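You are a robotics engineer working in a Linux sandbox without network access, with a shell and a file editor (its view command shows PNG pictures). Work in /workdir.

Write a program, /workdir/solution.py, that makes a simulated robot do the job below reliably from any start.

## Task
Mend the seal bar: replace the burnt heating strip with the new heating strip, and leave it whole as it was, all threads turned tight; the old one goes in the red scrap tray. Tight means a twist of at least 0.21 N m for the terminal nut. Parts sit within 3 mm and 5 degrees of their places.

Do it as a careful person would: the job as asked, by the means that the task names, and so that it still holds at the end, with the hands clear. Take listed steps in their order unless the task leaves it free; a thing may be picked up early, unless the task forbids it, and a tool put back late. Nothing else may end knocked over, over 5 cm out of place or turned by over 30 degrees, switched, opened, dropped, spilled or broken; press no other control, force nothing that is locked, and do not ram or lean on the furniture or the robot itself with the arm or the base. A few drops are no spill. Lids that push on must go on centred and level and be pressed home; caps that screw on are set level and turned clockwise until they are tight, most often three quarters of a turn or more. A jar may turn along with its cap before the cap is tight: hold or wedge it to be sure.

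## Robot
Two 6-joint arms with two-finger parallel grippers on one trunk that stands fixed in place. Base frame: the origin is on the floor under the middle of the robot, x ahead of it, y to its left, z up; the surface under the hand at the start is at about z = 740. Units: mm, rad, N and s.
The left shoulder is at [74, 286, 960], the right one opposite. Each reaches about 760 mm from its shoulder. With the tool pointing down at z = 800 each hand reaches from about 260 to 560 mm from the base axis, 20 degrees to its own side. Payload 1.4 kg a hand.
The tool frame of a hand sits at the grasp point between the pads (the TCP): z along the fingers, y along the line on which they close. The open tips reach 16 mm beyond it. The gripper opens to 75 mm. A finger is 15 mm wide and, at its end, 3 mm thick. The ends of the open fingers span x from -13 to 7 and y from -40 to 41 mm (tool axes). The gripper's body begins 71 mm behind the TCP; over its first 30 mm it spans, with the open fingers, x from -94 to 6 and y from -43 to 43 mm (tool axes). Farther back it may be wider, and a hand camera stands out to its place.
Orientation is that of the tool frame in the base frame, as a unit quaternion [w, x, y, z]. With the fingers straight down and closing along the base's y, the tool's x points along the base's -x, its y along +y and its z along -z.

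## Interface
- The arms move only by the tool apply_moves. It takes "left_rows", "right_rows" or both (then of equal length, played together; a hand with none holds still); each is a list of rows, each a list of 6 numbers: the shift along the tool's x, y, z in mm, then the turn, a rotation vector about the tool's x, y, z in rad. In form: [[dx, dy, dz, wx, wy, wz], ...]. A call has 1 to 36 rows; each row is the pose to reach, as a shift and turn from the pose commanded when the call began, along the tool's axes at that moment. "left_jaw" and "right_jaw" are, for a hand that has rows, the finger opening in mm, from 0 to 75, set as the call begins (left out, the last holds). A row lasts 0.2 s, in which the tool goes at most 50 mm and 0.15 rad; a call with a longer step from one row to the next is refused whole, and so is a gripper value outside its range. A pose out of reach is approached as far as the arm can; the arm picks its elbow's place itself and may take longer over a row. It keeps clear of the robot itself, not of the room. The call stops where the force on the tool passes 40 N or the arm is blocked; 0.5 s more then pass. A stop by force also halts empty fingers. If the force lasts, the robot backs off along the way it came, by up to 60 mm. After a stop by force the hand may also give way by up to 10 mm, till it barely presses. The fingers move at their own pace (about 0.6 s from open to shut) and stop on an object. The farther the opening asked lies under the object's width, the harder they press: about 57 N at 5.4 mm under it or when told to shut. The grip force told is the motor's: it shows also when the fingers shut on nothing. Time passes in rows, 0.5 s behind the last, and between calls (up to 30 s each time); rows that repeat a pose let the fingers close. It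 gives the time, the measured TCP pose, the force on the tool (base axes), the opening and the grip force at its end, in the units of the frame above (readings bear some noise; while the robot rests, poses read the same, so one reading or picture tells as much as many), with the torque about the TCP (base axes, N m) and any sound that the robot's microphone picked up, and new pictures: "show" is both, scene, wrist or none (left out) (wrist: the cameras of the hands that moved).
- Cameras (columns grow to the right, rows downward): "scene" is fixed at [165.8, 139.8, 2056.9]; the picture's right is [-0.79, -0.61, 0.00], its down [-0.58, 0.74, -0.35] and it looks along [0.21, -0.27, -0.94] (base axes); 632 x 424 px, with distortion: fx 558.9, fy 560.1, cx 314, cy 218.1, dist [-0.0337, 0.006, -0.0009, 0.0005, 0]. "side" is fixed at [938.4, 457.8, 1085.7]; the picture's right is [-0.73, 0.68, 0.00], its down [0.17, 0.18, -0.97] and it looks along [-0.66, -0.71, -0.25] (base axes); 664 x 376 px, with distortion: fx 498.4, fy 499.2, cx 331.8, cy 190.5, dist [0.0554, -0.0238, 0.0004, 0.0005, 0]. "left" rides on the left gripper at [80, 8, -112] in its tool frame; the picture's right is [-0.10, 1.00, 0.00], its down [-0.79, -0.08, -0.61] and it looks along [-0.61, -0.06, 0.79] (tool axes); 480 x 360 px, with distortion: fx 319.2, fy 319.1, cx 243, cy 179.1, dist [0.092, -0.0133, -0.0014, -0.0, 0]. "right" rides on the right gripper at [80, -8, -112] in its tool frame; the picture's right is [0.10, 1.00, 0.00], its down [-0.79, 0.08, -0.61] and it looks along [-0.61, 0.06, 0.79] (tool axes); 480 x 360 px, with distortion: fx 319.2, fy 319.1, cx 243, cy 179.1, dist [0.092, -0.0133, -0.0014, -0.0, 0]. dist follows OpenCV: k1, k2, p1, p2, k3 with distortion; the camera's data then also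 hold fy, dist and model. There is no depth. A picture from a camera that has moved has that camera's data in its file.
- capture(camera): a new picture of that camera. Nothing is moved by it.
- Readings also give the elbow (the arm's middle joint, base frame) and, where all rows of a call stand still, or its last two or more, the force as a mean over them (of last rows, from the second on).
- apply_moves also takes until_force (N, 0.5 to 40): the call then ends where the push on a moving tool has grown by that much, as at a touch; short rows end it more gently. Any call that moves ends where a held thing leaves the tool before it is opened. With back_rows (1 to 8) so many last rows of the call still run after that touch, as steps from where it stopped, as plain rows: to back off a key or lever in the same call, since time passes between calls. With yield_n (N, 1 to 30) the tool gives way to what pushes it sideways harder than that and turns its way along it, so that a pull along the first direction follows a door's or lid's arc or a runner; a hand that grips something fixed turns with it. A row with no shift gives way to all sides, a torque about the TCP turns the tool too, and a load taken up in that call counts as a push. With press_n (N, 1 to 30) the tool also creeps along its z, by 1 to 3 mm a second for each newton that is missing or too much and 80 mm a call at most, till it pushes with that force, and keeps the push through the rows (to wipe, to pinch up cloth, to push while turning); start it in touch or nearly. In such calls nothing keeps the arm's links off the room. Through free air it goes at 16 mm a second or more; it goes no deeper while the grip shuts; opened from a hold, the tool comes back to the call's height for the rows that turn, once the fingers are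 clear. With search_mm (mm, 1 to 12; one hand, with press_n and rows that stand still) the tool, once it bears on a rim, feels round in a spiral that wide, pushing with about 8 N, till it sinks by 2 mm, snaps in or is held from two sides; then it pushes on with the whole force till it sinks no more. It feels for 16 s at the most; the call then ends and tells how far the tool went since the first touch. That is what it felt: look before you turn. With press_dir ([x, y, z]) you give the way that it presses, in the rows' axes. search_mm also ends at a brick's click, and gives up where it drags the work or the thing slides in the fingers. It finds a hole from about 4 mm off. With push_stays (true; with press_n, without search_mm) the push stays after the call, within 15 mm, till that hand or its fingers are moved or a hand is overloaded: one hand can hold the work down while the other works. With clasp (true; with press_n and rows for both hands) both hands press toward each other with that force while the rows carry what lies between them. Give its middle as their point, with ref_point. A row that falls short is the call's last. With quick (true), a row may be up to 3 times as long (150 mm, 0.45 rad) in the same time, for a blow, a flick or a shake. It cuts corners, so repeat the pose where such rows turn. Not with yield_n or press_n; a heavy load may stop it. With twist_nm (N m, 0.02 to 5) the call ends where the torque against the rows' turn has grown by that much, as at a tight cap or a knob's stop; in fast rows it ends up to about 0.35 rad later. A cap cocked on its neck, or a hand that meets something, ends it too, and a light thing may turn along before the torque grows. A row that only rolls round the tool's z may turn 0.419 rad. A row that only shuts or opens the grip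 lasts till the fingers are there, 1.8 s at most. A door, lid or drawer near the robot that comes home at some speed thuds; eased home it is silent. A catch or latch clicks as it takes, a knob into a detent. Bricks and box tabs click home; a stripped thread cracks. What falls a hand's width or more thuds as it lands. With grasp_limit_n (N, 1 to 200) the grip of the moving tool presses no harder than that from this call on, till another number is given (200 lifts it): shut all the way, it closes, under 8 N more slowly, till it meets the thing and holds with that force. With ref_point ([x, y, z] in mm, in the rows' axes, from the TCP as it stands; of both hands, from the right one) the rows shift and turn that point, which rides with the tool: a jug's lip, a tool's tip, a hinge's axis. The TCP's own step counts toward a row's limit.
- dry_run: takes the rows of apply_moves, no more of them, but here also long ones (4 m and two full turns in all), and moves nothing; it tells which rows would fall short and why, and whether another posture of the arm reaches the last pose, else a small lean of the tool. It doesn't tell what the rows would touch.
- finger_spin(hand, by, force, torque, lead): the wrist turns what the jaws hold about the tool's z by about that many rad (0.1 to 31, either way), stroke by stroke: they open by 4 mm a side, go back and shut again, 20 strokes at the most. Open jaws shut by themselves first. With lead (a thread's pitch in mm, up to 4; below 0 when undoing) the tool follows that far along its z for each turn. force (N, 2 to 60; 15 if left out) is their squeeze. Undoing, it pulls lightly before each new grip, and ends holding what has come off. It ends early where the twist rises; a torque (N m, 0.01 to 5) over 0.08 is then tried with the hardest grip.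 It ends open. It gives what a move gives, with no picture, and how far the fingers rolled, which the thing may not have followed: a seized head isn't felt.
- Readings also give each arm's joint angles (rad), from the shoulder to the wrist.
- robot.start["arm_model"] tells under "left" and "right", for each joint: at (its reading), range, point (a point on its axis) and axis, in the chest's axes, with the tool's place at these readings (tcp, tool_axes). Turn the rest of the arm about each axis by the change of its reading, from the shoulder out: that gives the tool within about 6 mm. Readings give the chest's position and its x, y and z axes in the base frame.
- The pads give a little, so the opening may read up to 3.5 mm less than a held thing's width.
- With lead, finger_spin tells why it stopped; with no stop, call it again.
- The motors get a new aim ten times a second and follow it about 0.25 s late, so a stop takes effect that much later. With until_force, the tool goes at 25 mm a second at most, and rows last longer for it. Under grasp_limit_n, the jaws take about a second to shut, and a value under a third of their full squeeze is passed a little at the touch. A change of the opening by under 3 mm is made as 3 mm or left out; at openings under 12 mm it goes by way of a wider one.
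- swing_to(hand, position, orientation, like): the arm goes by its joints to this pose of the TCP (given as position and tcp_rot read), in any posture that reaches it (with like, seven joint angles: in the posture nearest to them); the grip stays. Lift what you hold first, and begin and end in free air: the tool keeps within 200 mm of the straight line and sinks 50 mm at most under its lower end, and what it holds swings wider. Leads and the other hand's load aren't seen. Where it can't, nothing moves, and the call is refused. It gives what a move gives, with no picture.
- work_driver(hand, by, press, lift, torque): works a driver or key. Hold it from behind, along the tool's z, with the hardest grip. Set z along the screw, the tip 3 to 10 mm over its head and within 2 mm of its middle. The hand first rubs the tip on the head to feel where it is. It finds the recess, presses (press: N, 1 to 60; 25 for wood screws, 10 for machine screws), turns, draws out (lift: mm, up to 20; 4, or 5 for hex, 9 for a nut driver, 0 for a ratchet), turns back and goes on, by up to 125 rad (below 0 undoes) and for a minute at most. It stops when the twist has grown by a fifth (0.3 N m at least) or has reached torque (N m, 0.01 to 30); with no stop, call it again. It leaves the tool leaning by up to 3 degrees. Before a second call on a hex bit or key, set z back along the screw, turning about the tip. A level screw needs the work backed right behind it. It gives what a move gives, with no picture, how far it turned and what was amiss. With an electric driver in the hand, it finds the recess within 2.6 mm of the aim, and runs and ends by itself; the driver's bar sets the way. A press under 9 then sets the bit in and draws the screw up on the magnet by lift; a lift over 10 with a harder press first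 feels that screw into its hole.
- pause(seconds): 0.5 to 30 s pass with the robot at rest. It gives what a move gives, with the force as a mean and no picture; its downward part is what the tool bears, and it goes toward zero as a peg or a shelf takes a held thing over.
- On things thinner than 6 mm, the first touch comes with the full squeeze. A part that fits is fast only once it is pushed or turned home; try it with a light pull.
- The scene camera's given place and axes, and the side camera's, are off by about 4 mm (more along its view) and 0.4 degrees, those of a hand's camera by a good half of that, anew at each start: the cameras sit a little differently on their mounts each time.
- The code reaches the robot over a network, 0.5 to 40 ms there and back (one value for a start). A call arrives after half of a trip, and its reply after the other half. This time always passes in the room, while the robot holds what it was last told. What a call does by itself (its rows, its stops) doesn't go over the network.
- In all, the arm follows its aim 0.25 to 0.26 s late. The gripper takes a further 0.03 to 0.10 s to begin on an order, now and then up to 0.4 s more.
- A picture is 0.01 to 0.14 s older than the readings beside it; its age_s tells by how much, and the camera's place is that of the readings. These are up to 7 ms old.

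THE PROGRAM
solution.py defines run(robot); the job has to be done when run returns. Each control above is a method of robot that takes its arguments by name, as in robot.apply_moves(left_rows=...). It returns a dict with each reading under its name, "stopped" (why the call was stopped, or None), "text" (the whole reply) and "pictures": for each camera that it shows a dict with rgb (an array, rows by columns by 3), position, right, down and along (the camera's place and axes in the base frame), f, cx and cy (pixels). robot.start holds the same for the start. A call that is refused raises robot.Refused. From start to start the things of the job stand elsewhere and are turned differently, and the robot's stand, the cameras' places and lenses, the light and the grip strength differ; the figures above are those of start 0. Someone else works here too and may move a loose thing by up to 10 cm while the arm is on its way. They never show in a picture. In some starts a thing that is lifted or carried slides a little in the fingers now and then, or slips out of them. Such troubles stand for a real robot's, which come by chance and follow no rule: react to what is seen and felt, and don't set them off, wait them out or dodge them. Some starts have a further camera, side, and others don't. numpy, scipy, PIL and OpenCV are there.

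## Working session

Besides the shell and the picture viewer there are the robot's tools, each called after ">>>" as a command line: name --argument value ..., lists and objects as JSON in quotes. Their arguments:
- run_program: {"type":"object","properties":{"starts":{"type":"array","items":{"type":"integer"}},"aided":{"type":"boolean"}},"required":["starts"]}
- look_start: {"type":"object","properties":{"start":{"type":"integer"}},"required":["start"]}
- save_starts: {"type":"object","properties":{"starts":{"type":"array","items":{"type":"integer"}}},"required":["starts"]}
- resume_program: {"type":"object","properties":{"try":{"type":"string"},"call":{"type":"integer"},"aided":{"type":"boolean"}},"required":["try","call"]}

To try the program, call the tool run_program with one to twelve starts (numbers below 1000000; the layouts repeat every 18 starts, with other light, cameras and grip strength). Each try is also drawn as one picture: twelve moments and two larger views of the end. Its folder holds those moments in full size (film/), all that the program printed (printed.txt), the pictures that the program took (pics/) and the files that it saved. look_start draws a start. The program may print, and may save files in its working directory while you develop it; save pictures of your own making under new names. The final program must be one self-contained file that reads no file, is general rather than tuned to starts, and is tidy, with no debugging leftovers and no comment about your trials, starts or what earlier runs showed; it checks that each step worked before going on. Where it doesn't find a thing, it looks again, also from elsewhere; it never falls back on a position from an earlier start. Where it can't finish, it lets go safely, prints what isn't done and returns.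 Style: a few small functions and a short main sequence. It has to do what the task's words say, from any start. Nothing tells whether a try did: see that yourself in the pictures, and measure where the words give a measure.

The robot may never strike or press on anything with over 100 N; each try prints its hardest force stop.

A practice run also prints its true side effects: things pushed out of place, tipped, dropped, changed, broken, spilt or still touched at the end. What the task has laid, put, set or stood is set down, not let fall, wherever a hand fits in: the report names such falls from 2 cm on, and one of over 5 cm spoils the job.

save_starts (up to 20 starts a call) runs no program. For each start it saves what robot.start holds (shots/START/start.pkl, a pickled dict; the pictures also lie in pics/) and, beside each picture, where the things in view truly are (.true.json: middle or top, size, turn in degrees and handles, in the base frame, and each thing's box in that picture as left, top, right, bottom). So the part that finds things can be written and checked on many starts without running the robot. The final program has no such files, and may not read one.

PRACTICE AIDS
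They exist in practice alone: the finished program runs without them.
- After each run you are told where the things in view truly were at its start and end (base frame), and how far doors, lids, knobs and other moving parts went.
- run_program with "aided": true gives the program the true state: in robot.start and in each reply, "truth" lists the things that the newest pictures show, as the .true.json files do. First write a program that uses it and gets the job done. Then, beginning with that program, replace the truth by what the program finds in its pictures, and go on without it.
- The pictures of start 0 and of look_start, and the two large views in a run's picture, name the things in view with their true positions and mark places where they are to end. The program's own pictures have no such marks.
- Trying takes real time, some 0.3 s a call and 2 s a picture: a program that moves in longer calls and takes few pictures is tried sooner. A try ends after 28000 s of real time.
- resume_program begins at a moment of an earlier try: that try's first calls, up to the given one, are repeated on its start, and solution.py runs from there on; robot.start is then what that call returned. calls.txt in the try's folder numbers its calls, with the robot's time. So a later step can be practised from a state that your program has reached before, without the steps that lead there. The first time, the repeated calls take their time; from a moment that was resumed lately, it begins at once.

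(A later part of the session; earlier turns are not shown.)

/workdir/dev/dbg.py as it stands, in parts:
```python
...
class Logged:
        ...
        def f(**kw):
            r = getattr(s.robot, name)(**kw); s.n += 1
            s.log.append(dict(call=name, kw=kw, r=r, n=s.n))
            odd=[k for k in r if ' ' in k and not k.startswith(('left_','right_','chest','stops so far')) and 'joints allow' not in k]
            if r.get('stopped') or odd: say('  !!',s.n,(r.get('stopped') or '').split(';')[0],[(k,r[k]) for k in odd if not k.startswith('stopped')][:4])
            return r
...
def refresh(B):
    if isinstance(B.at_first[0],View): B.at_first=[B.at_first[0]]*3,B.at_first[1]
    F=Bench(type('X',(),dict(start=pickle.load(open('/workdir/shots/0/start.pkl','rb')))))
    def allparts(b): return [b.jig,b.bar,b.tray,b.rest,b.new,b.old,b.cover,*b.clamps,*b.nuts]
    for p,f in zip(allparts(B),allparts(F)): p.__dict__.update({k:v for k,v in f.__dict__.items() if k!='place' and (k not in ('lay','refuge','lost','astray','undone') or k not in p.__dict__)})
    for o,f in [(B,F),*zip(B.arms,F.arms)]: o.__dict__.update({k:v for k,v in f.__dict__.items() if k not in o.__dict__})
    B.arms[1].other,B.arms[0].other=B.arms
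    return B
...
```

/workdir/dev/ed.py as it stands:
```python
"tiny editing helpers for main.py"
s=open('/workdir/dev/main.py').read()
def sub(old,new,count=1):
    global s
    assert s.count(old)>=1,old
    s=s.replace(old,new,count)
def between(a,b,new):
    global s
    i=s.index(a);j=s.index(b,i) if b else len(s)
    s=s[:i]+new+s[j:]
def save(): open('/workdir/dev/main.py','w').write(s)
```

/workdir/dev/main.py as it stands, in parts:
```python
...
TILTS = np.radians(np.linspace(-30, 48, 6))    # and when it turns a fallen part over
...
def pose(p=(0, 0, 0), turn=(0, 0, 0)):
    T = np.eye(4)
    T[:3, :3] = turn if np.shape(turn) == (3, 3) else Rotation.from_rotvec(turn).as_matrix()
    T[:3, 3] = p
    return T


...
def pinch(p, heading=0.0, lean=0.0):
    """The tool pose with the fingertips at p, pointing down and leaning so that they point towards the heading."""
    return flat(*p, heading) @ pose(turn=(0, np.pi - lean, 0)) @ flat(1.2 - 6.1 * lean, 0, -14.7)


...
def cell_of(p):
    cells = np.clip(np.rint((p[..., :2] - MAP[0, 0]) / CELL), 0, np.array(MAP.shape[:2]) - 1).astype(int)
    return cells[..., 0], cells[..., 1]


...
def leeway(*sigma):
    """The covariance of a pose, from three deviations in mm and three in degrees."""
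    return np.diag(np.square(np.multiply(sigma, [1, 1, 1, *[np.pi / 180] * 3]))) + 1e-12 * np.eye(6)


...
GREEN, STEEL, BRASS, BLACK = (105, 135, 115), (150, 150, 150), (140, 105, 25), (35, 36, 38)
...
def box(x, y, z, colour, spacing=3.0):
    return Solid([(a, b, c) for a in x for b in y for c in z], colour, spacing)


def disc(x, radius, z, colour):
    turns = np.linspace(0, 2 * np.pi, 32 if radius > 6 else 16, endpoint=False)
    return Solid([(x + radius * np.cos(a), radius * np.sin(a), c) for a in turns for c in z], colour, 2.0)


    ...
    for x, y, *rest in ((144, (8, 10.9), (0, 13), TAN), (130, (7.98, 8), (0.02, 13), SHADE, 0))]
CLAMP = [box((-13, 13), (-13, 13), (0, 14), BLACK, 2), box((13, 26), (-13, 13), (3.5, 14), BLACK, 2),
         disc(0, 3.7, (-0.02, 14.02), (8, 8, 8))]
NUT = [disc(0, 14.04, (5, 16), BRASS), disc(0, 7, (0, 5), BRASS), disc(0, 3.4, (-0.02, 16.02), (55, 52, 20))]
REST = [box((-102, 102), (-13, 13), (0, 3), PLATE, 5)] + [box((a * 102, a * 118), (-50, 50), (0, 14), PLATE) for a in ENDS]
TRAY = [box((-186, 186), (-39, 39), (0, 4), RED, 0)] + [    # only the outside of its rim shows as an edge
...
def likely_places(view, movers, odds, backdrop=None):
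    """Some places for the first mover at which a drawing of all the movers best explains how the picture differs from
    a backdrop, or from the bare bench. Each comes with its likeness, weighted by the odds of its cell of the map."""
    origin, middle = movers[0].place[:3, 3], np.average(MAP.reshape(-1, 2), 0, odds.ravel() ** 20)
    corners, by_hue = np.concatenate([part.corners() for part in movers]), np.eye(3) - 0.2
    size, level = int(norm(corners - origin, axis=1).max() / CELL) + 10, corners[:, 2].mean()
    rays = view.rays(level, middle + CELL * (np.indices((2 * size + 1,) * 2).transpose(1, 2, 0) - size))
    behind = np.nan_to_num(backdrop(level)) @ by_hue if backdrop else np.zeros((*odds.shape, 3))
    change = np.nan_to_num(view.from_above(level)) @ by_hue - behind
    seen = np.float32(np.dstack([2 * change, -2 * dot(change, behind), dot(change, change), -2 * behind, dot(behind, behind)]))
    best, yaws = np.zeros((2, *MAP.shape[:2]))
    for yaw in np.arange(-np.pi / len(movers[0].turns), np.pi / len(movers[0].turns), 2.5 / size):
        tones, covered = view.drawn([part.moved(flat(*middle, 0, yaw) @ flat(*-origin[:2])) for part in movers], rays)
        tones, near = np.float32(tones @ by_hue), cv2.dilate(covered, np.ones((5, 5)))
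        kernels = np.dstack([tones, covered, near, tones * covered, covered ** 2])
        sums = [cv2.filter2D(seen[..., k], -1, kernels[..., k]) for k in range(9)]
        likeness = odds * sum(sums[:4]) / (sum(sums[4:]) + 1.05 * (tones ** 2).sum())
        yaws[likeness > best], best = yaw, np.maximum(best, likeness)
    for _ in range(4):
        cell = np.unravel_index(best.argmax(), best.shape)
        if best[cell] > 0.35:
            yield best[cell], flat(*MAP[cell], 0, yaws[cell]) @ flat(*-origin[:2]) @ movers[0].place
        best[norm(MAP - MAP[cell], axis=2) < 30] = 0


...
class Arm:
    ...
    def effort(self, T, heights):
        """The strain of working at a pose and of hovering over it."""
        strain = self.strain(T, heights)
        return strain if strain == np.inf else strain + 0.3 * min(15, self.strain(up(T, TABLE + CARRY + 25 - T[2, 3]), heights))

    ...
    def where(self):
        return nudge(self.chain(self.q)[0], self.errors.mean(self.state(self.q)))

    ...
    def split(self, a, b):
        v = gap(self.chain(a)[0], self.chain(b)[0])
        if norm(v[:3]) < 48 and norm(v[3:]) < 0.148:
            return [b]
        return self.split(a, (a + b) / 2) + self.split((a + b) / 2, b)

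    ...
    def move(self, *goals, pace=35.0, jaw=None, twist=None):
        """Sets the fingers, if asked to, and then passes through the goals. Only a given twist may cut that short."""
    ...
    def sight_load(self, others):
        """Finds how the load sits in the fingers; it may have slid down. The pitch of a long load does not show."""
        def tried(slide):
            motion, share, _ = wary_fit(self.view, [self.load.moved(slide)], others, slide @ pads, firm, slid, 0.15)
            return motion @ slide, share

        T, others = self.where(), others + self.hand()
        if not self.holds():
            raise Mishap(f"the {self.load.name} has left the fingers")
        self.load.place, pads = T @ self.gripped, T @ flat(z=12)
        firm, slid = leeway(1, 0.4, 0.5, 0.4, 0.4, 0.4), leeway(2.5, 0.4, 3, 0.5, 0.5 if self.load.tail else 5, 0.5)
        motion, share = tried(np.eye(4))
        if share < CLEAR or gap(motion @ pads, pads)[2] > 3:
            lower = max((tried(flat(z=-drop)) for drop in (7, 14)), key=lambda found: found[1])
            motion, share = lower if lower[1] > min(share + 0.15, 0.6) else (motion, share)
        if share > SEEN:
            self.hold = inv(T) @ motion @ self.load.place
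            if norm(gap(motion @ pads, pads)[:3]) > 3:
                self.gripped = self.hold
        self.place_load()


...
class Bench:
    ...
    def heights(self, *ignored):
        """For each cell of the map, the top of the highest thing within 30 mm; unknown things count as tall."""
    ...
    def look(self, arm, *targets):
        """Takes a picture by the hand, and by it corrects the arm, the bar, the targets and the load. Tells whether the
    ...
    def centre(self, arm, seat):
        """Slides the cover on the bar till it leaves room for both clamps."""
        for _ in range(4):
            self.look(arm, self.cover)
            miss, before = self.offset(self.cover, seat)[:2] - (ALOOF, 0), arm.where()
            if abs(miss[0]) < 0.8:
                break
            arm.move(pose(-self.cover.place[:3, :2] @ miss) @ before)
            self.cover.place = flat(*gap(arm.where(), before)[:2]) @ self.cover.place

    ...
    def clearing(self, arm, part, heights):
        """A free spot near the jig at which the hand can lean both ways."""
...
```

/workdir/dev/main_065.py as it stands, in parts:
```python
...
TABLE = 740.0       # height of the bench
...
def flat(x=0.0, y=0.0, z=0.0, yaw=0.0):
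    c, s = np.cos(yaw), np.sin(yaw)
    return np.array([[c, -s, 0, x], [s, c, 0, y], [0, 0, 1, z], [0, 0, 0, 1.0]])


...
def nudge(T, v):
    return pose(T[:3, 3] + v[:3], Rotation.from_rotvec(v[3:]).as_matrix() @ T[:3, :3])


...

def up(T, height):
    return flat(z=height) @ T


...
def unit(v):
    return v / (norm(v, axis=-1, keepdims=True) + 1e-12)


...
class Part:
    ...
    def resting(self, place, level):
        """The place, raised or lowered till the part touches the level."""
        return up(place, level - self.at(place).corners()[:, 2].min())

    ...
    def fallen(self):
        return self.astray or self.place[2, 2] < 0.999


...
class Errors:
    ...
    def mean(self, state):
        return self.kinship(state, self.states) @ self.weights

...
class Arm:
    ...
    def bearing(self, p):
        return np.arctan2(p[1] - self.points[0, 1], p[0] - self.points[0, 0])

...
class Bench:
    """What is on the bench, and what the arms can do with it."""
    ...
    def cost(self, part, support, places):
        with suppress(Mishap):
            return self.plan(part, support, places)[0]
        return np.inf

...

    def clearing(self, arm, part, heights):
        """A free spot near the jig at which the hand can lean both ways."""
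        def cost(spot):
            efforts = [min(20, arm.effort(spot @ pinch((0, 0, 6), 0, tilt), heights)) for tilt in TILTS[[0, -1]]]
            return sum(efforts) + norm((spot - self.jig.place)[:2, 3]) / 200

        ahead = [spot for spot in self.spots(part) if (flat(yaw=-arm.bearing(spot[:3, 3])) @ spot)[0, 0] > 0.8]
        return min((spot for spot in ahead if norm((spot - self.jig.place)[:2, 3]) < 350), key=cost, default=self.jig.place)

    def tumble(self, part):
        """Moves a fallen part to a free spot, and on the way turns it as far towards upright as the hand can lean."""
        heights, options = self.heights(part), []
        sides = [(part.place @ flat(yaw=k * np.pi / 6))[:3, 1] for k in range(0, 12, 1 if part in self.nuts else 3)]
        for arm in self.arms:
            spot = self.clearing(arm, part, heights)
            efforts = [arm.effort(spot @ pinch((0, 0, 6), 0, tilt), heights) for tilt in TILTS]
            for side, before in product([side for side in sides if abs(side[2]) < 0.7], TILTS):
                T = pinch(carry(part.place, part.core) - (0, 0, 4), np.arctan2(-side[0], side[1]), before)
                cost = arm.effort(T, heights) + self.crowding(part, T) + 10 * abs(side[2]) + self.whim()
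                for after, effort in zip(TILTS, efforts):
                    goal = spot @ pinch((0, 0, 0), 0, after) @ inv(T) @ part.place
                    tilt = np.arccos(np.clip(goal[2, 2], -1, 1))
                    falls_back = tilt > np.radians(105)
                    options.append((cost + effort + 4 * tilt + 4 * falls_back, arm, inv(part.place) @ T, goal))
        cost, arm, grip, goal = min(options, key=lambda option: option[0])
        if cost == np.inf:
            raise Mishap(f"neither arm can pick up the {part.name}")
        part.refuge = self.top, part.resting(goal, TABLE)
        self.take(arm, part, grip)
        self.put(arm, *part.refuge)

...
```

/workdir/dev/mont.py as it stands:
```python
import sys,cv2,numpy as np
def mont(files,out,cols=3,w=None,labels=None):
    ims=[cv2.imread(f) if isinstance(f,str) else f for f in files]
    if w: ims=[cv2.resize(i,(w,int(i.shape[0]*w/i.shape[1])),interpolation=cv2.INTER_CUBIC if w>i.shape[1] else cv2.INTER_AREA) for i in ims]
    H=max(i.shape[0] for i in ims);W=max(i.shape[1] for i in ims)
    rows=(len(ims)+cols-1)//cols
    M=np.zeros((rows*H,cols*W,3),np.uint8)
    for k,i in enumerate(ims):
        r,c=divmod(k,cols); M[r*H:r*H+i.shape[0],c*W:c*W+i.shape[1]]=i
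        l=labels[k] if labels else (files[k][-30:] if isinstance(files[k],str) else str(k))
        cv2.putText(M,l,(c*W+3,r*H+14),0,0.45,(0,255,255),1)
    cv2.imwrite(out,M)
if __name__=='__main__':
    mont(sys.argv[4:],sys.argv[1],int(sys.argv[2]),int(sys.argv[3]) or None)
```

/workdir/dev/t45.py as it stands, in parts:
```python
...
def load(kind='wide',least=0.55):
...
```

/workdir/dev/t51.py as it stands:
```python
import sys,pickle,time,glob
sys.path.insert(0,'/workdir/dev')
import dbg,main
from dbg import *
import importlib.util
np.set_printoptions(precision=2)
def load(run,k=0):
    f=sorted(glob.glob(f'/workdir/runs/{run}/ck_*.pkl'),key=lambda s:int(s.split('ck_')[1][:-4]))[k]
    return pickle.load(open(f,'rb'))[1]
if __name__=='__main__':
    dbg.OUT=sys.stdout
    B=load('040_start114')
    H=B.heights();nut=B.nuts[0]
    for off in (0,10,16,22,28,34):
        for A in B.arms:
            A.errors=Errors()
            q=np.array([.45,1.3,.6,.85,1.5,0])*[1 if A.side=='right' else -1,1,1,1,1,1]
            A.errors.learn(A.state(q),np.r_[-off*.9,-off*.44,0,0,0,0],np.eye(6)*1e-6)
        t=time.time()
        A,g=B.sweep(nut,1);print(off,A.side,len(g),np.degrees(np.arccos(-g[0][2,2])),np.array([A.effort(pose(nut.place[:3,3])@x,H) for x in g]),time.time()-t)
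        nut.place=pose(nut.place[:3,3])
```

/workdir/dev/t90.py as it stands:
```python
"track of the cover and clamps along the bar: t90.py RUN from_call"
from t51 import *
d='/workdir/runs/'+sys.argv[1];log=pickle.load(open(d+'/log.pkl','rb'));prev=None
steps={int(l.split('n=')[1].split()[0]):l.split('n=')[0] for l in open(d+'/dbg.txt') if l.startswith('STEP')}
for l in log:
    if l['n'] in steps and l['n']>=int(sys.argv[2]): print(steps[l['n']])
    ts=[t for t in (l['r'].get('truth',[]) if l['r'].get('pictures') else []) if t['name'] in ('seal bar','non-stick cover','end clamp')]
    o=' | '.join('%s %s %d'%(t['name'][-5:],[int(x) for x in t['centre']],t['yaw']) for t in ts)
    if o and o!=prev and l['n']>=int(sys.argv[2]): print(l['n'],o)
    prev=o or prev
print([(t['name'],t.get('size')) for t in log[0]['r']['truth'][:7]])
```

```bash
cd /workdir/dev && python - <<'E'
from ed import *
sub("""CLAMP = [box((-13, 13), (-13, 13), (0, 14), BLACK, 2), box((13, 26), (-13, 13), (3.5, 14), BLACK, 2),
         disc(0, 3.7, (-0.02, 14.02), (8, 8, 8))]
NUT = [disc(0, 14.04, (5, 16), BRASS), disc(0, 7, (0, 5), BRASS), disc(0, 3.4, (-0.02, 16.02), (55, 52, 20))]
""","""CLAMP = [box((-12.8, 13), (-12.8, 12.8), (0.3, 13.7), BLACK, 2), box((13, 25.8), (-12.8, 12.8), (3.5, 13.7), BLACK, 2),
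         disc(0, 3.7, (0.28, 13.72), (8, 8, 8))]
NUT = [disc(0, 13.85, (5.3, 15.7), BRASS), disc(0, 7, (0, 5.3), BRASS), disc(0, 3.6, (-0.02, 15.72), (55, 52, 20))]
""")
sub('''it may have slid down. The pitch of a long load does not show."""''','''it may have slid down."""''')
sub("""        firm, slid = leeway(1, 0.4, 0.5, 0.4, 0.4, 0.4), leeway(2.5, 0.4, 3, 0.5, 0.5 if self.load.tail else 5, 0.5)
""","""        firm = leeway(1, 0.4, 0.5, 0.4, 0.4, 0.4)
        slid = firm + np.pad(9 * np.outer(T[2, :3], T[2, :3]), (0, 3))
""")
sub("""        for _ in range(4):
            self.look(arm, self.cover)
""","""        goal = arm.where()
        for _ in range(4):
            self.look(arm, self.cover)
""")
sub("""            arm.move(pose(-self.cover.place[:3, :2] @ miss) @ before)
""","""            goal = pose(-self.cover.place[:3, :2] @ miss) @ goal
            arm.move(goal)
""")
save()
E
python story.py 066_start3001 0 14; sed -n '/^STEP 8/,/^STEP 9/p' ../runs/066_start3001/dbg.txt | sed 's/| jig.*| seal bar [^|]*//' | grep -v "^  plan" | cut -c1-150 | head -44;  python t90.py 066_start3001 460 | head -24 | cut -c1-40
```

```text
066_start3001 
S0 
S1 
S2 !136:left 145[312,-495,754 t90 .74|350,-373,748 t0] TUMBLE 166[461,-363,754 t90 .69|350,-373,748 t0] TUMBLE 186[458,-381,754 t90 .67|350,-373,748 t0] TUMBLE 207[454,-380,754 t90 .67|350,-373,748 t0] TUMBLE 227[456,-375,754 t90 .69|350,-373,748 t0] TUMBLE 247[461,-370,754 t90 .71|350,-373,748 t0] !247: lies the wrong way up 257[464,-369,754 t90 .60|350,-373,748 t0] TUMBLE 278[458,-379,754 t90 .69|350,-373,748 t0] TUMBLE 299[465,-368,754 t90 .71|350,-373,748 t0] TUMBLE !307:left 316[469,-374,744 t35 .69|350,-373,748 t0] TUMBLE 337[459,-370,740 t0 .61|350,-373,748 t0] 
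S3 
S4 
S5 
S6 
S7 !433:left 442[499,-194,754 t0 .74|491,-197,756 t0] 
S8 !490: the cover is not down !517: the cover is not down !544: the cover is not down 
S9 !581:force 
S10 
S11 
S12 
S13 
S14
STEP 8 put the cover back n=466 t=0
  look 468  | cover 0.75 -0.8 -0.7 0.0 0.2°
  look 470  | cover 0.70 0.0 0.3 0.0 -0.1°
    move 471 r (-1.4 0.5 -0.2|0.2 0.3 0.0) F [ 1.  -0.9  1.3] M 0.04 jaw 38.1
    move 472 r  F [2.4 0.1 3.3] M 0.00 jaw 20.7
    move 473 r (-1.3 0.1 -1.3|-0.0 0.5 0.2) F [ 1.  -0.3 -1.5] M 0.01 jaw 20.7
  look 474  | load 0.68(-0.6 -0.0 0.1|-0.1 0.1 0.7)
  look 476  | load 0.64/0.61(-0.6 -0.0 0.1|-0.1 0.1 0.7) at [-144.     1.2   94.6] far [143.9   2.7 102.4]
  look 478  | load 0.63/0.63(-0.5 0.0 0.1|-0.1 0.1 0.8) at [-145.1    0.7   55.5] far [142.8   1.4  62.4]
    at [-0.4  6.3 -2.8] [143.4   4.8   8.1]
    at [-0.8 -0.3 -7.1] [142.9  -1.3   5.3]
    move 481 r (0.3 -0.9 0.0|-0.3 -0.1 0.2) F [ 0.1 -0.5  0.3] M -0.04 jaw 21.1
    move 482 r (1.6 0.5 2.0|-0.2 -0.0 0.2) F [2.9 1.1 5.3] M -0.03 jaw 21.1
  held 483  | load 0.63/0.67(0.7 -0.1 0.4|0.0 0.0 0.5)
    at [ 1.  -1.1  0.2] [145.    0.8   0.2]
  look 484  | cover 0.57 1.6 0.3 0.0 0.1°
    at [ 1.4 -1.   0. ] [145.4  -0.8   0. ]
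  look 487  | cover 0.84 -1.1 1.2 0.0 0.1°
    at [1.5 0.5 0. ] [145.5   1.    0. ]
  look 490  
  MISHAP 490 the far end of the cover is not down check_far_end<thread<transfer<deliver<refit
  far end 0.54 [ 1.  -0.1 -0.4] | 0.80 [-0.2  2.  11.2]
    move 491 r  F [-2.7 -2.6 -0.7] M 0.01 jaw 55.1
  look 493  | cover 0.83 1.3 -0.1 0.0 -0.2°
  look 495  | cover 0.83 -0.4 -0.3 0.0 -0.1°
    move 496 r (-0.6 0.4 -0.2|0.1 -0.1 -0.1) F [-1.6  0.1  2. ] M -0.02 jaw 32.0
    move 497 r  F [ 0.  -0.4  1.5] M 0.02 jaw 21.1
    move 498 r (-2.4 -1.6 -1.2|-0.2 0.3 0.1) F [ 0.   0.  -1.3] M -0.01 jaw 21.1
  look 499  | load 0.55/0.58(0.0 -0.1 0.4|0.0 0.2 0.2) at [-144.9    1.3   88.5] far [143.1  -0.3  85.9]
  look 501  | load 0.59/0.58(0.0 -0.0 0.3|0.0 0.1 0.1) at [-144.3   -1.7   95.8] far [143.6  -1.8 103.5]
  look 503  | load 0.61/0.61(0.0 -0.0 0.4|0.0 0.2 0.2) at [-146.8    2.4   54.6] far [141.2   1.8  59. ]
    at [-1.8  7.7 -1.7] [141.9   7.2  10.1]
    at [-2.9  0.6 -8.2] [140.8   1.2   3.2]
    move 506 r (1.8 1.1 0.2|0.0 -0.2 0.1) F [0.3 0.5 0.6] M 0.02 jaw 21.1
    move 507 r (2.9 0.1 2.5|-0.0 -0.4 -0.2) F [0.8 0.1 6.8] M 0.00 jaw 21.1
  held 508  | load 0.75(0.5 -0.2 0.6|0.1 0.3 0.3)
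    at [ 2.5 -2.1  0.6] [146.5  -4.    1.9]
  look 509  | cover 0.74 3.6 2.5 0.0 -0.1°
    at [ 4.3 -0.5  0. ] [148.3  -1.    0. ]
  look 511  | cover 0.69 -0.1 -1.3 0.0 -0.0°
    at [ 1.2 -0.9  0. ] [145.2  -1.6   0. ]
  look 514  | cover 0.76 -0.3 -0.2 0.0 -0.0°
    at [ 0.9 -0.7  0. ] [144.9  -1.6   0. ]
  look 517  
STEP 8 put the cover back 
474 cover [528, -232, 835] -138 | clamp 
476 cover [437, -136, 849] -134 | clamp 
478 cover [437, -137, 810] -135 | clamp 
483 cover [440, -135, 775] -135 | clamp 
487 cover [440, -134, 775] -135 | clamp 
499 cover [437, -137, 835] -135 | clamp 
501 cover [438, -138, 847] -135 | clamp 
503 cover [434, -136, 806] -135 | clamp 
508 cover [441, -133, 776] -135 | clamp 
511 cover [439, -136, 777] -135 | clamp 
514 cover [439, -136, 775] -135 | clamp 
528 cover [436, -138, 837] -135 | clamp 
530 cover [437, -139, 848] -135 | clamp 
532 cover [435, -138, 806] -135 | clamp 
537 cover [440, -135, 776] -135 | clamp 
541 cover [440, -135, 775] -135 | clamp 
553 cover [438, -138, 837] -135 | clamp 
555 cover [439, -138, 849] -135 | clamp 
557 cover [436, -136, 808] -134 | clamp 
562 cover [444, -131, 775] -135 | clamp 
565 cover [441, -135, 776] -135 | clamp 
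572 cover [440, -135, 775] -135 | clamp 
STEP 9 put a clamp back 
```

```bash
cd /workdir/dev && grep -n "tumble\|far end" ../runs/066_start3001/dbg.txt | cut -c1-150; sed -n '/^STEP 9/,/^STEP 10/p' ../runs/066_start3001/dbg.txt | cut -c1-200 | head -14; cp ../runs/066_start3001/pics/$(ls ../runs/066_start3001/pics | grep scene | sed -n 5p) ../view/s.png;  python mont.py ../view/m.jpg 2 900 ../runs/066_start3001/ov_{490,517,166}.jpg ../view/s.png
```

```text
127:  tumble right lean 48 -> 32 to [ 459.  -373.7  752.2] yaw 157 z-axis [-89  37  27]
141:  tumble right lean 32 -> 32 to [ 459.7 -374.   754. ] yaw -20 z-axis [-92  38   0]
154:  tumble right lean 48 -> 32 to [ 459.  -373.7  752.2] yaw 158 z-axis [-89  37  27]
167:  tumble right lean 48 -> 32 to [ 459.  -373.7  752.2] yaw 157 z-axis [-89  37  27]
180:  tumble right lean 48 -> 32 to [ 459.  -373.7  752.2] yaw 158 z-axis [-89  37  27]
202:  tumble right lean 48 -> 32 to [ 459.  -373.7  752.2] yaw 158 z-axis [-89  37  27]
215:  tumble right lean 48 -> 32 to [ 459.  -373.7  752.2] yaw 157 z-axis [-89  37  27]
228:  tumble right lean 48 -> 32 to [ 459.  -373.7  752.2] yaw 158 z-axis [-89  37  27]
242:  tumble right lean 48 -> 32 to [ 452.9 -371.2  742.3] yaw 157 z-axis [-31  13  94]
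354:  far end 0.62 [-0.1  0.6 -0.2] | 0.62 [ 0.2  0.5 -0.6]
379:  MISHAP 490 the far end of the cover is not down check_far_end<thread<transfer<deliver<refit
380:  far end 0.54 [ 1.  -0.1 -0.4] | 0.80 [-0.2  2.  11.2]
405:  MISHAP 517 the far end of the cover is not down check_far_end<thread<transfer<deliver<refit
406:  far end 0.58 [ 1.1  1.2 -0.4] | 0.82 [-0.3  3.8 12. ]
431:  MISHAP 544 the far end of the cover is not down check_far_end<thread<transfer<deliver<refit
432:  far end 0.56 [ 1.   0.9 -0.4] | 0.84 [ 0.   3.4 11.5]
461:  far end 0.47 [-0.3 -1.1 -0.5] | 0.60 [ 0.5 -1.2 -1.3]
STEP 9 put a clamp back n=575 t=0
  plan 0.5s cost 2.4 right lean 30 grip [ 7.6 -0.  15.7] to [558.9 -19.8 780. ] -135
  plan 0.3s cost 2.4 right lean 30 grip [ 7.6 -0.  15.7] to [558.9 -19.8 780. ] -135
  look 577  | end clamp 0.78 -1.9 2.2 0.0 0.1°
  look 579  | end clamp 0.55 -0.2 0.8 0.0 0.4°
    move 580 r (-1.7 -0.3 2.5|-0.1 0.3 -0.4) F [-1.9  3.5 11.3] M -0.18 jaw 41.8
  !! 581 stopped in row 1 (right hand): the force on the tool passed its limit at 40 N (the readings are from after the stop) []
  MISHAP 581 stopped in row 1 (right hand): the force on the tool passed its limit at 40 N (the readings are from after the stop); the commanded pose is now the measured one move<take<transfer
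    move 581 r  F [0.6 1.7 1.3] M 0.01 jaw 25.5
    move 582 r  F [-0.2  0.5  1.4] M -0.02 jaw 39.4
  plan 0.6s cost 2.4 right lean 30 grip [ 7.6 -0.  15.7] to [558.9 -19.8 780. ] -135
  plan 0.6s cost 2.4 right lean 30 grip [ 7.6 -0.  15.7] to [558.9 -19.8 780. ] -135
  look 585  | end clamp 0.73 -0.4 0.7 0.0 -0.2°
  look 587  | end clamp 0.57 -0.3 -1.2 0.0 -0.2°Traceback (most recent call last):
  File "/workdir/dev/mont.py", line 14, in <module>
    mont(sys.argv[4:],sys.argv[1],int(sys.argv[2]),int(sys.argv[3]) or None)
    ~~~~^^^^^^^^^^^^^^^^^^^^^^^^^^^^^^^^^^^^^^^^^^^^^^^^^^^^^^^^^^^^^^^^^^^^
  File "/workdir/dev/mont.py", line 4, in mont
    if w: ims=[cv2.resize(i,(w,int(i.shape[0]*w/i.shape[1])),interpolation=cv2.INTER_CUBIC if w>i.shape[1] else cv2.INTER_AREA) for i in ims]
                                   ^^^^^^^
AttributeError: 'NoneType' object has no attribute 'shape'
```

View /workdir/view/m.jpg

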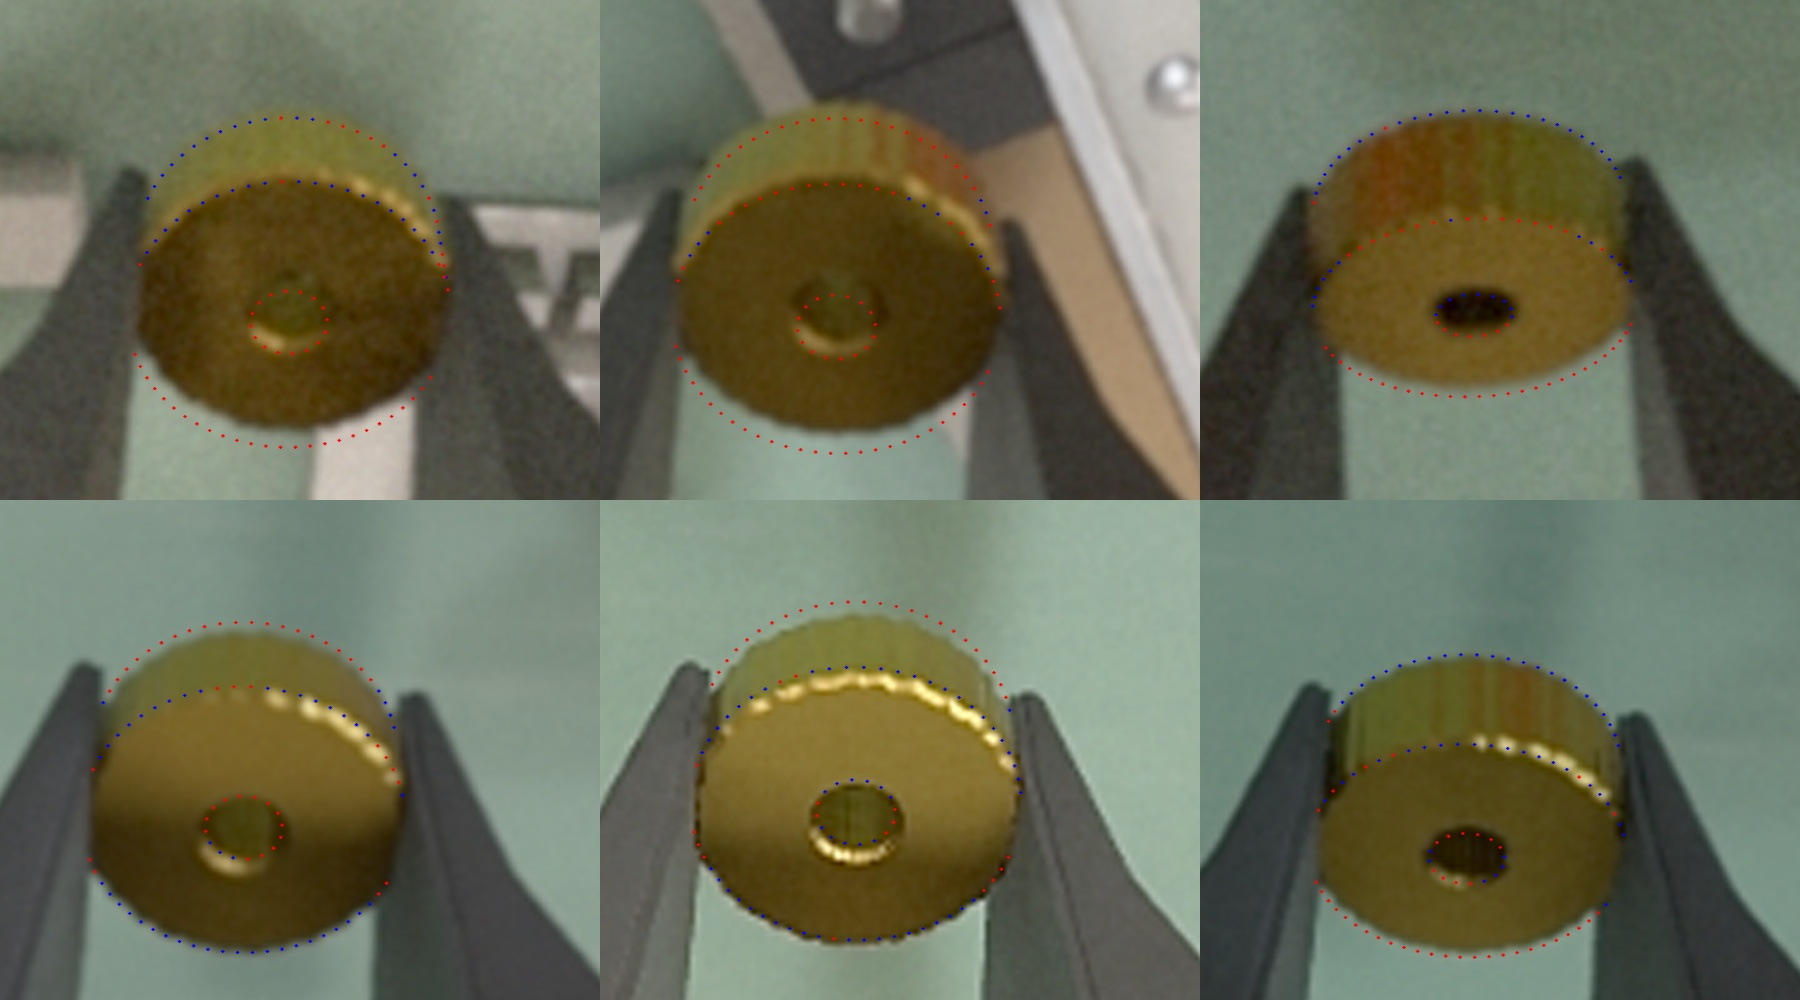

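```bash
cd /workdir/dev && ls ../runs/066_start3001/pics | head -5; python mont.py ../view/m.jpg 2 800 ../runs/066_start3001/ov_{490,517,166,579}.jpg
```

```text
000_left.json
000_left.png
000_right.json
000_right.png
000_scene.json
```

View /workdir/view/m.jpg

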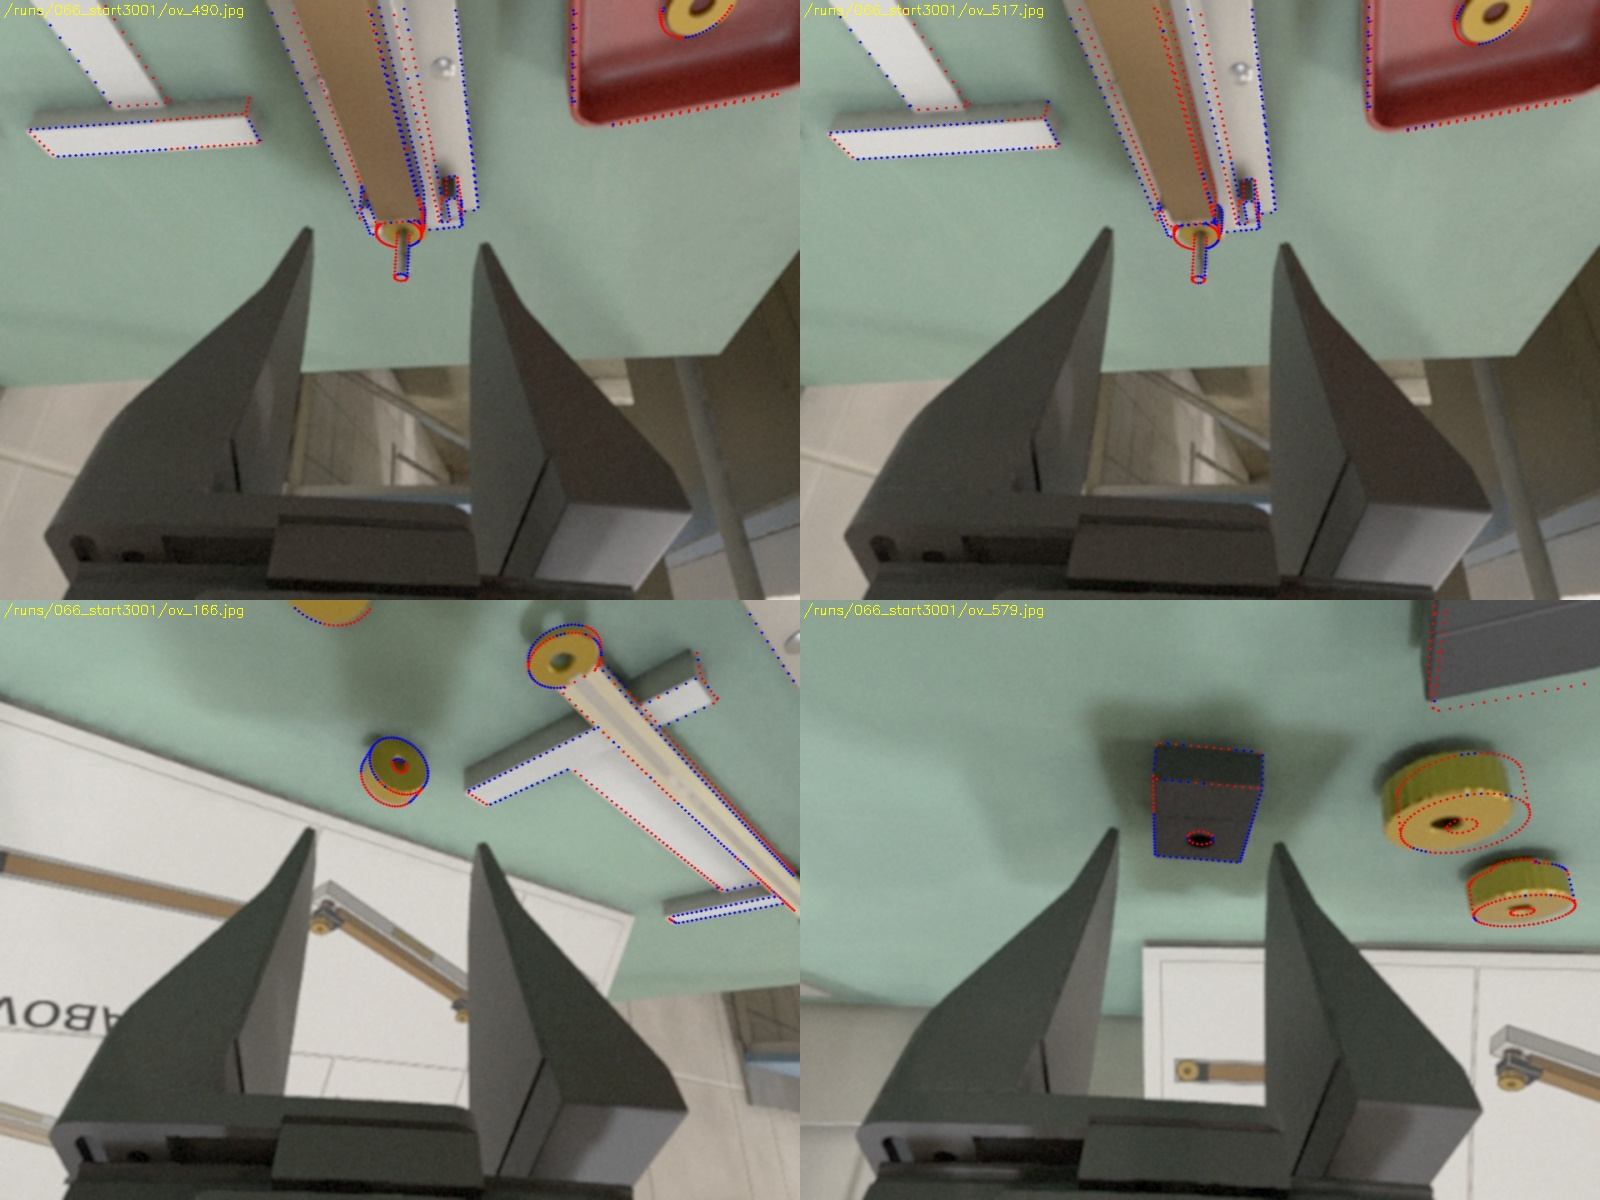

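```bash
cd /workdir/dev && cat t68.py | head -12; cat > t97.py <<'E'
from dbg import *
import glob
def ck(run,k):
    fs=sorted(glob.glob(f'/workdir/runs/{run}/ck_*.pkl'),key=lambda f:int(f.split('_')[-1][:-4]))
    return refresh(pickle.load(open(fs[k],'rb'))[1])
if __name__=='__main__':
  for d in sorted(glob.glob('/workdir/runs/066_*')):
    B=ck(d[14:],5);nut=B.nuts[1];H=B.heights(nut);o=[]
    for A in B.arms:
        s=B.clearing(A,nut,H);o.append('%s %s'%(s[:2,3].astype(int),np.array([A.effort(s@pinch((0,0,6),0,t),H) for t in TILTS])))
    print(d[14:],*o)
E
python t97.py
```

```text
from t51 import *
import os
from multiprocessing import Pool
dbg.OUT=open('/dev/null','w');dbg.R=type('X',(),dict(n=0))
def ck(run,k):
    for f in glob.glob(f'/workdir/runs/{run}/ck_*.pkl'):
        kk,B=pickle.load(open(f,'rb'))
        if kk==k: return refresh(B)
def two(run):
    B=ck(run,1);B.arms=ck(run,9).arms;rng=np.random.default_rng(1)
    def transfer(part,support,places):
        H=B.heights(part);c,A,g,turn,k=B.plan(part,support,places);T=part.place@turn@g;t=A.effort(T,H)+B.crowding(part,T)
066_start3000 [510 230] [inf inf 5.1 0.  0.  0. ] [ 630 -160] [inf inf inf inf 1.1 0.1]
066_start3001 [600  50] [inf inf inf inf 0.4 0. ] [ 420 -400] [ inf 26.8 17.   7.2  0.6  0. ]
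066_start3002 [600 110] [inf inf inf inf  0.  0.] [ 270 -250] [0.  0.1 inf inf inf inf]
066_start3003 [ 270 -310] [inf inf inf inf inf 0.3] [ 540 -220] [inf inf 7.1 0.1 0.1 0.1]
066_start3004 [600  20] [inf inf inf inf 1.8 0. ] [600 -40] [inf inf inf inf 0.5 0. ]
066_start3005 [570 -10] [inf inf inf inf 6.2 0.1] [ 360 -400] [ inf 23.3 15.1  7.   1.   0. ]
066_start3006 [630  20] [inf inf inf inf inf 0.1] [ 270 -370] [0.  0.1 inf inf inf inf]
066_start3007 [600 110] [inf inf inf inf 0.1 0. ] [ 390 -370] [ inf 25.7 16.1  6.6  0.6  0. ]
066_start3011 [270 320] [0.  0.1 inf inf inf inf] [ 510 -100] [inf inf inf 5.8 0.1 0. ]
066_start3012 [ 300 -280] [inf inf inf inf 7.2 0. ] [ 360 -400] [4.5 0.  0.  0.1 0.1 0.1]
066_start3015 [570 -10] [inf inf inf inf 2.4 0.1] [ 360 -430] [31.5 19.7 11.3  4.1  0.   0. ]
066_start3016 [390 260] [4.5 0.  0.  0.1 0.1 0.1] [ 390 -340] [4.5 0.  0.  0.1 0.1 0.1]
```

```bash
cd /workdir/dev && python - <<'E'
from ed import *
between("    def clearing(self","    def tumble(",'''    def clearings(self, arm, part, heights):
        """For each tilt of the hand, the best free spot and its cost. It should be near the jig and suit other tilts, too."""
        spots = [spot for spot in self.spots(part) if (flat(yaw=-arm.bearing(spot[:3, 3])) @ spot)[0, 0] > 0.8]
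        spots = [spot for spot in spots if norm((spot - self.jig.place)[:2, 3]) < 420] or [self.jig.place]
        efforts = np.array([[arm.effort(spot @ pinch((0, 0, 6), 0, tilt), heights) for spot in spots] for tilt in TILTS])
        costs = efforts + np.minimum(efforts, 3).mean(0) + (norm((spots - self.jig.place)[:, :2, 3], axis=1) / 350) ** 4
        return [(spots[row.argmin()], row.min()) for row in costs]

''')
sub("""            spot = self.clearing(arm, part, heights)
            efforts = [arm.effort(spot @ pinch((0, 0, 6), 0, tilt), heights) for tilt in TILTS]
""","""            clearings = self.clearings(arm, part, heights)
""")
sub("for after, effort in zip(TILTS, efforts):","for after, (spot, effort) in zip(TILTS, clearings):")
sub("""falls_back = tilt > np.radians(105)""","""falls_back = tilt > max(0.3, 0.6 * slant(part.place))""")
sub("""                    tilt = np.arccos(np.clip(goal[2, 2], -1, 1))
                    falls_back = tilt > max""","""                    falls_back = slant(goal) > max""")
sub("4 * tilt + 4 * falls_back","4 * (slant(goal) + falls_back)")
sub('''def up(T, height):''','''def slant(T):
    return np.arccos(np.clip(T[2, 2], -1, 1))


def up(T, height):''')
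save()
E
cat > t98.py <<'E'
"simulated tumbling"
from t68 import *
import main_065
def trial(a):
    run,old=a;B=ck(run,5);B.arms=ck(run,9).arms;rng=np.random.default_rng(int(run[-4:]));out=[]
    if old: main_065.Bench.clearing.__globals__['Mishap']=Mishap;B.clearing=lambda *a:main_065.Bench.clearing(B,*a)
    for part in B.nuts[0],B.clamps[1],B.nuts[1]:
        home=part.place;spots=[s for s in B.spots(part) if norm((s-home)[:2,3])<110] or [home]
        part.place=part.resting(spots[rng.integers(len(spots))]@part.rests[rng.integers(2 if part in B.nuts else 1,4)],TABLE);t0=slant(part.place);worst=[0]
        def take(arm,p,grip):
            H=B.heights(p);worst.extend([arm.effort(p.place@grip,H),arm.effort(p.refuge[1]@grip,H)])
        def put(arm,s,P):
            t=np.degrees(slant(P));r=[0,35,90,180][np.searchsorted([22,66,112],t)] if part in B.nuts else [0,90,180][np.searchsorted([60,118],t)]
            ax=unit(np.cross([0,0,1],P[:3,2]));part.place=part.resting(nudge(P,np.r_[0,0,0,ax*deg(r-t)]),TABLE)
        B.take,B.put=take,put;k=0
        try:
            while part.fallen() and k<6: k+=1;(main_065.Bench.tumble if old else Bench.tumble)(B,part)
        except Mishap: k=9
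        out.append('%s%3.0f:%d(%.0f)'%(part.name[-3:],np.degrees(t0),k,max(worst)));part.place=home
    return run,old,out
if __name__=='__main__':
    with Pool(2) as p:
        rs=p.map(trial,[(d[14:],o) for d in sorted(glob.glob('/workdir/runs/066_*')) for o in (1,0)],1)
    for a,b in zip(rs[::2],rs[1::2]): print(a[0],*a[2],' => ',*b[2])
E
time OMP_NUM_THREADS=1 OPENBLAS_NUM_THREADS=1 python t98.py
```

```text
066_start3000 nut 90:1(2) amp 90:6(3) nut 90:3(4)  =>  nut 90:1(2) amp 90:6(0) nut 90:6(0)
066_start3001 nut180:6(4) amp180:3(1) nut180:6(5)  =>  nut180:6(1) amp180:2(3) nut180:6(1)
066_start3002 nut 90:2(1) amp 90:6(0) nut180:6(0)  =>  nut 90:2(1) amp 90:1(0) nut180:3(1)
066_start3003 nut 90:2(1) amp180:2(inf) nut180:3(0)  =>  nut 90:2(6) amp180:2(0) nut180:3(1)
066_start3004 nut180:6(0) amp180:6(3) nut 90:6(6)  =>  nut180:6(1) amp180:6(3) nut 90:6(6)
066_start3005 nut 90:6(14) amp180:3(5) nut 90:2(1)  =>  nut 90:6(14) amp180:3(4) nut 90:2(0)
066_start3006 nut 90:6(1) amp 90:6(16) nut180:6(6)  =>  nut 90:2(1) amp 90:1(16) nut180:6(4)
066_start3007 nut 90:6(2) amp180:6(5) nut180:6(3)  =>  nut 90:6(2) amp180:6(5) nut180:3(2)
066_start3011 nut180:6(5) amp 90:1(0) nut 90:2(2)  =>  nut180:3(5) amp 90:1(3) nut 90:2(2)
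066_start3012 nut 90:2(0) amp 90:1(0) nut 90:2(0)  =>  nut 90:2(0) amp 90:1(0) nut 90:2(0)
066_start3015 nut 90:1(0) amp 90:6(10) nut180:6(0)  =>  nut 90:1(0) amp 90:2(10) nut180:3(0)
066_start3016 nut180:3(4) amp 90:6(0) nut180:3(5)  =>  nut180:3(0) amp 90:1(0) nut180:4(0)
real	4m46.792s
user	8m47.898s
sys	0m0.600s
```

```bash
cd /workdir/dev && cat > t99.py <<'E'
"map of the number of feasible tilts"
from t68 import *
def one(run):
    B=ck(run,5);B.arms=ck(run,9).arms;nut=B.nuts[0];H=B.heights(nut)
    im=np.dstack([np.clip(255-(H-740)*1.5,0,255)]*3).astype(np.uint8);im[...,2]=np.where(B.arms[0].hazards>.3,255,im[...,2]);im[B.arms[0].hazards>.3,0]//=2
    im=cv2.resize(im,None,fx=3,fy=3,interpolation=cv2.INTER_NEAREST)[::-1,::-1].copy()
    for A in B.arms:
        seen={}
        for s in B.spots(nut):
            if (flat(yaw=-A.bearing(s[:3,3]))@s)[0,0]>0.3 and norm((s-B.jig.place)[:2,3])<480:
                e=np.array([A.effort(s@pinch((0,0,6),0,t),H) for t in TILTS]);k=cell_of(s[:3,3]);k=(int(k[0]),int(k[1]))
                ok=np.flatnonzero(e<3)
                if len(ok)>len(seen.get(k,[])): seen[k]=ok
        for k,ok in seen.items(): cv2.putText(im,'%d%d'%(ok[0],ok[-1]),(im.shape[1]-3*k[1]-10,im.shape[0]-3*k[0]+(10 if A.side=='left' else -1)),0,.4,(200,0,0) if A.side=='left' else (0,110,0),1)
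    return im[150:,60:-60]
with Pool(2) as p: ims=p.map(one,['066_start%d'%k for k in (3000,3001,3004,3007)])
cv2.imwrite('/workdir/view/m.png',np.concatenate([np.concatenate(ims[k:k+2],1) for k in (0,2)]))
E
time OMP_NUM_THREADS=1 python t99.py
```

```text
real	0m11.461s
user	0m20.439s
sys	0m0.191s
```

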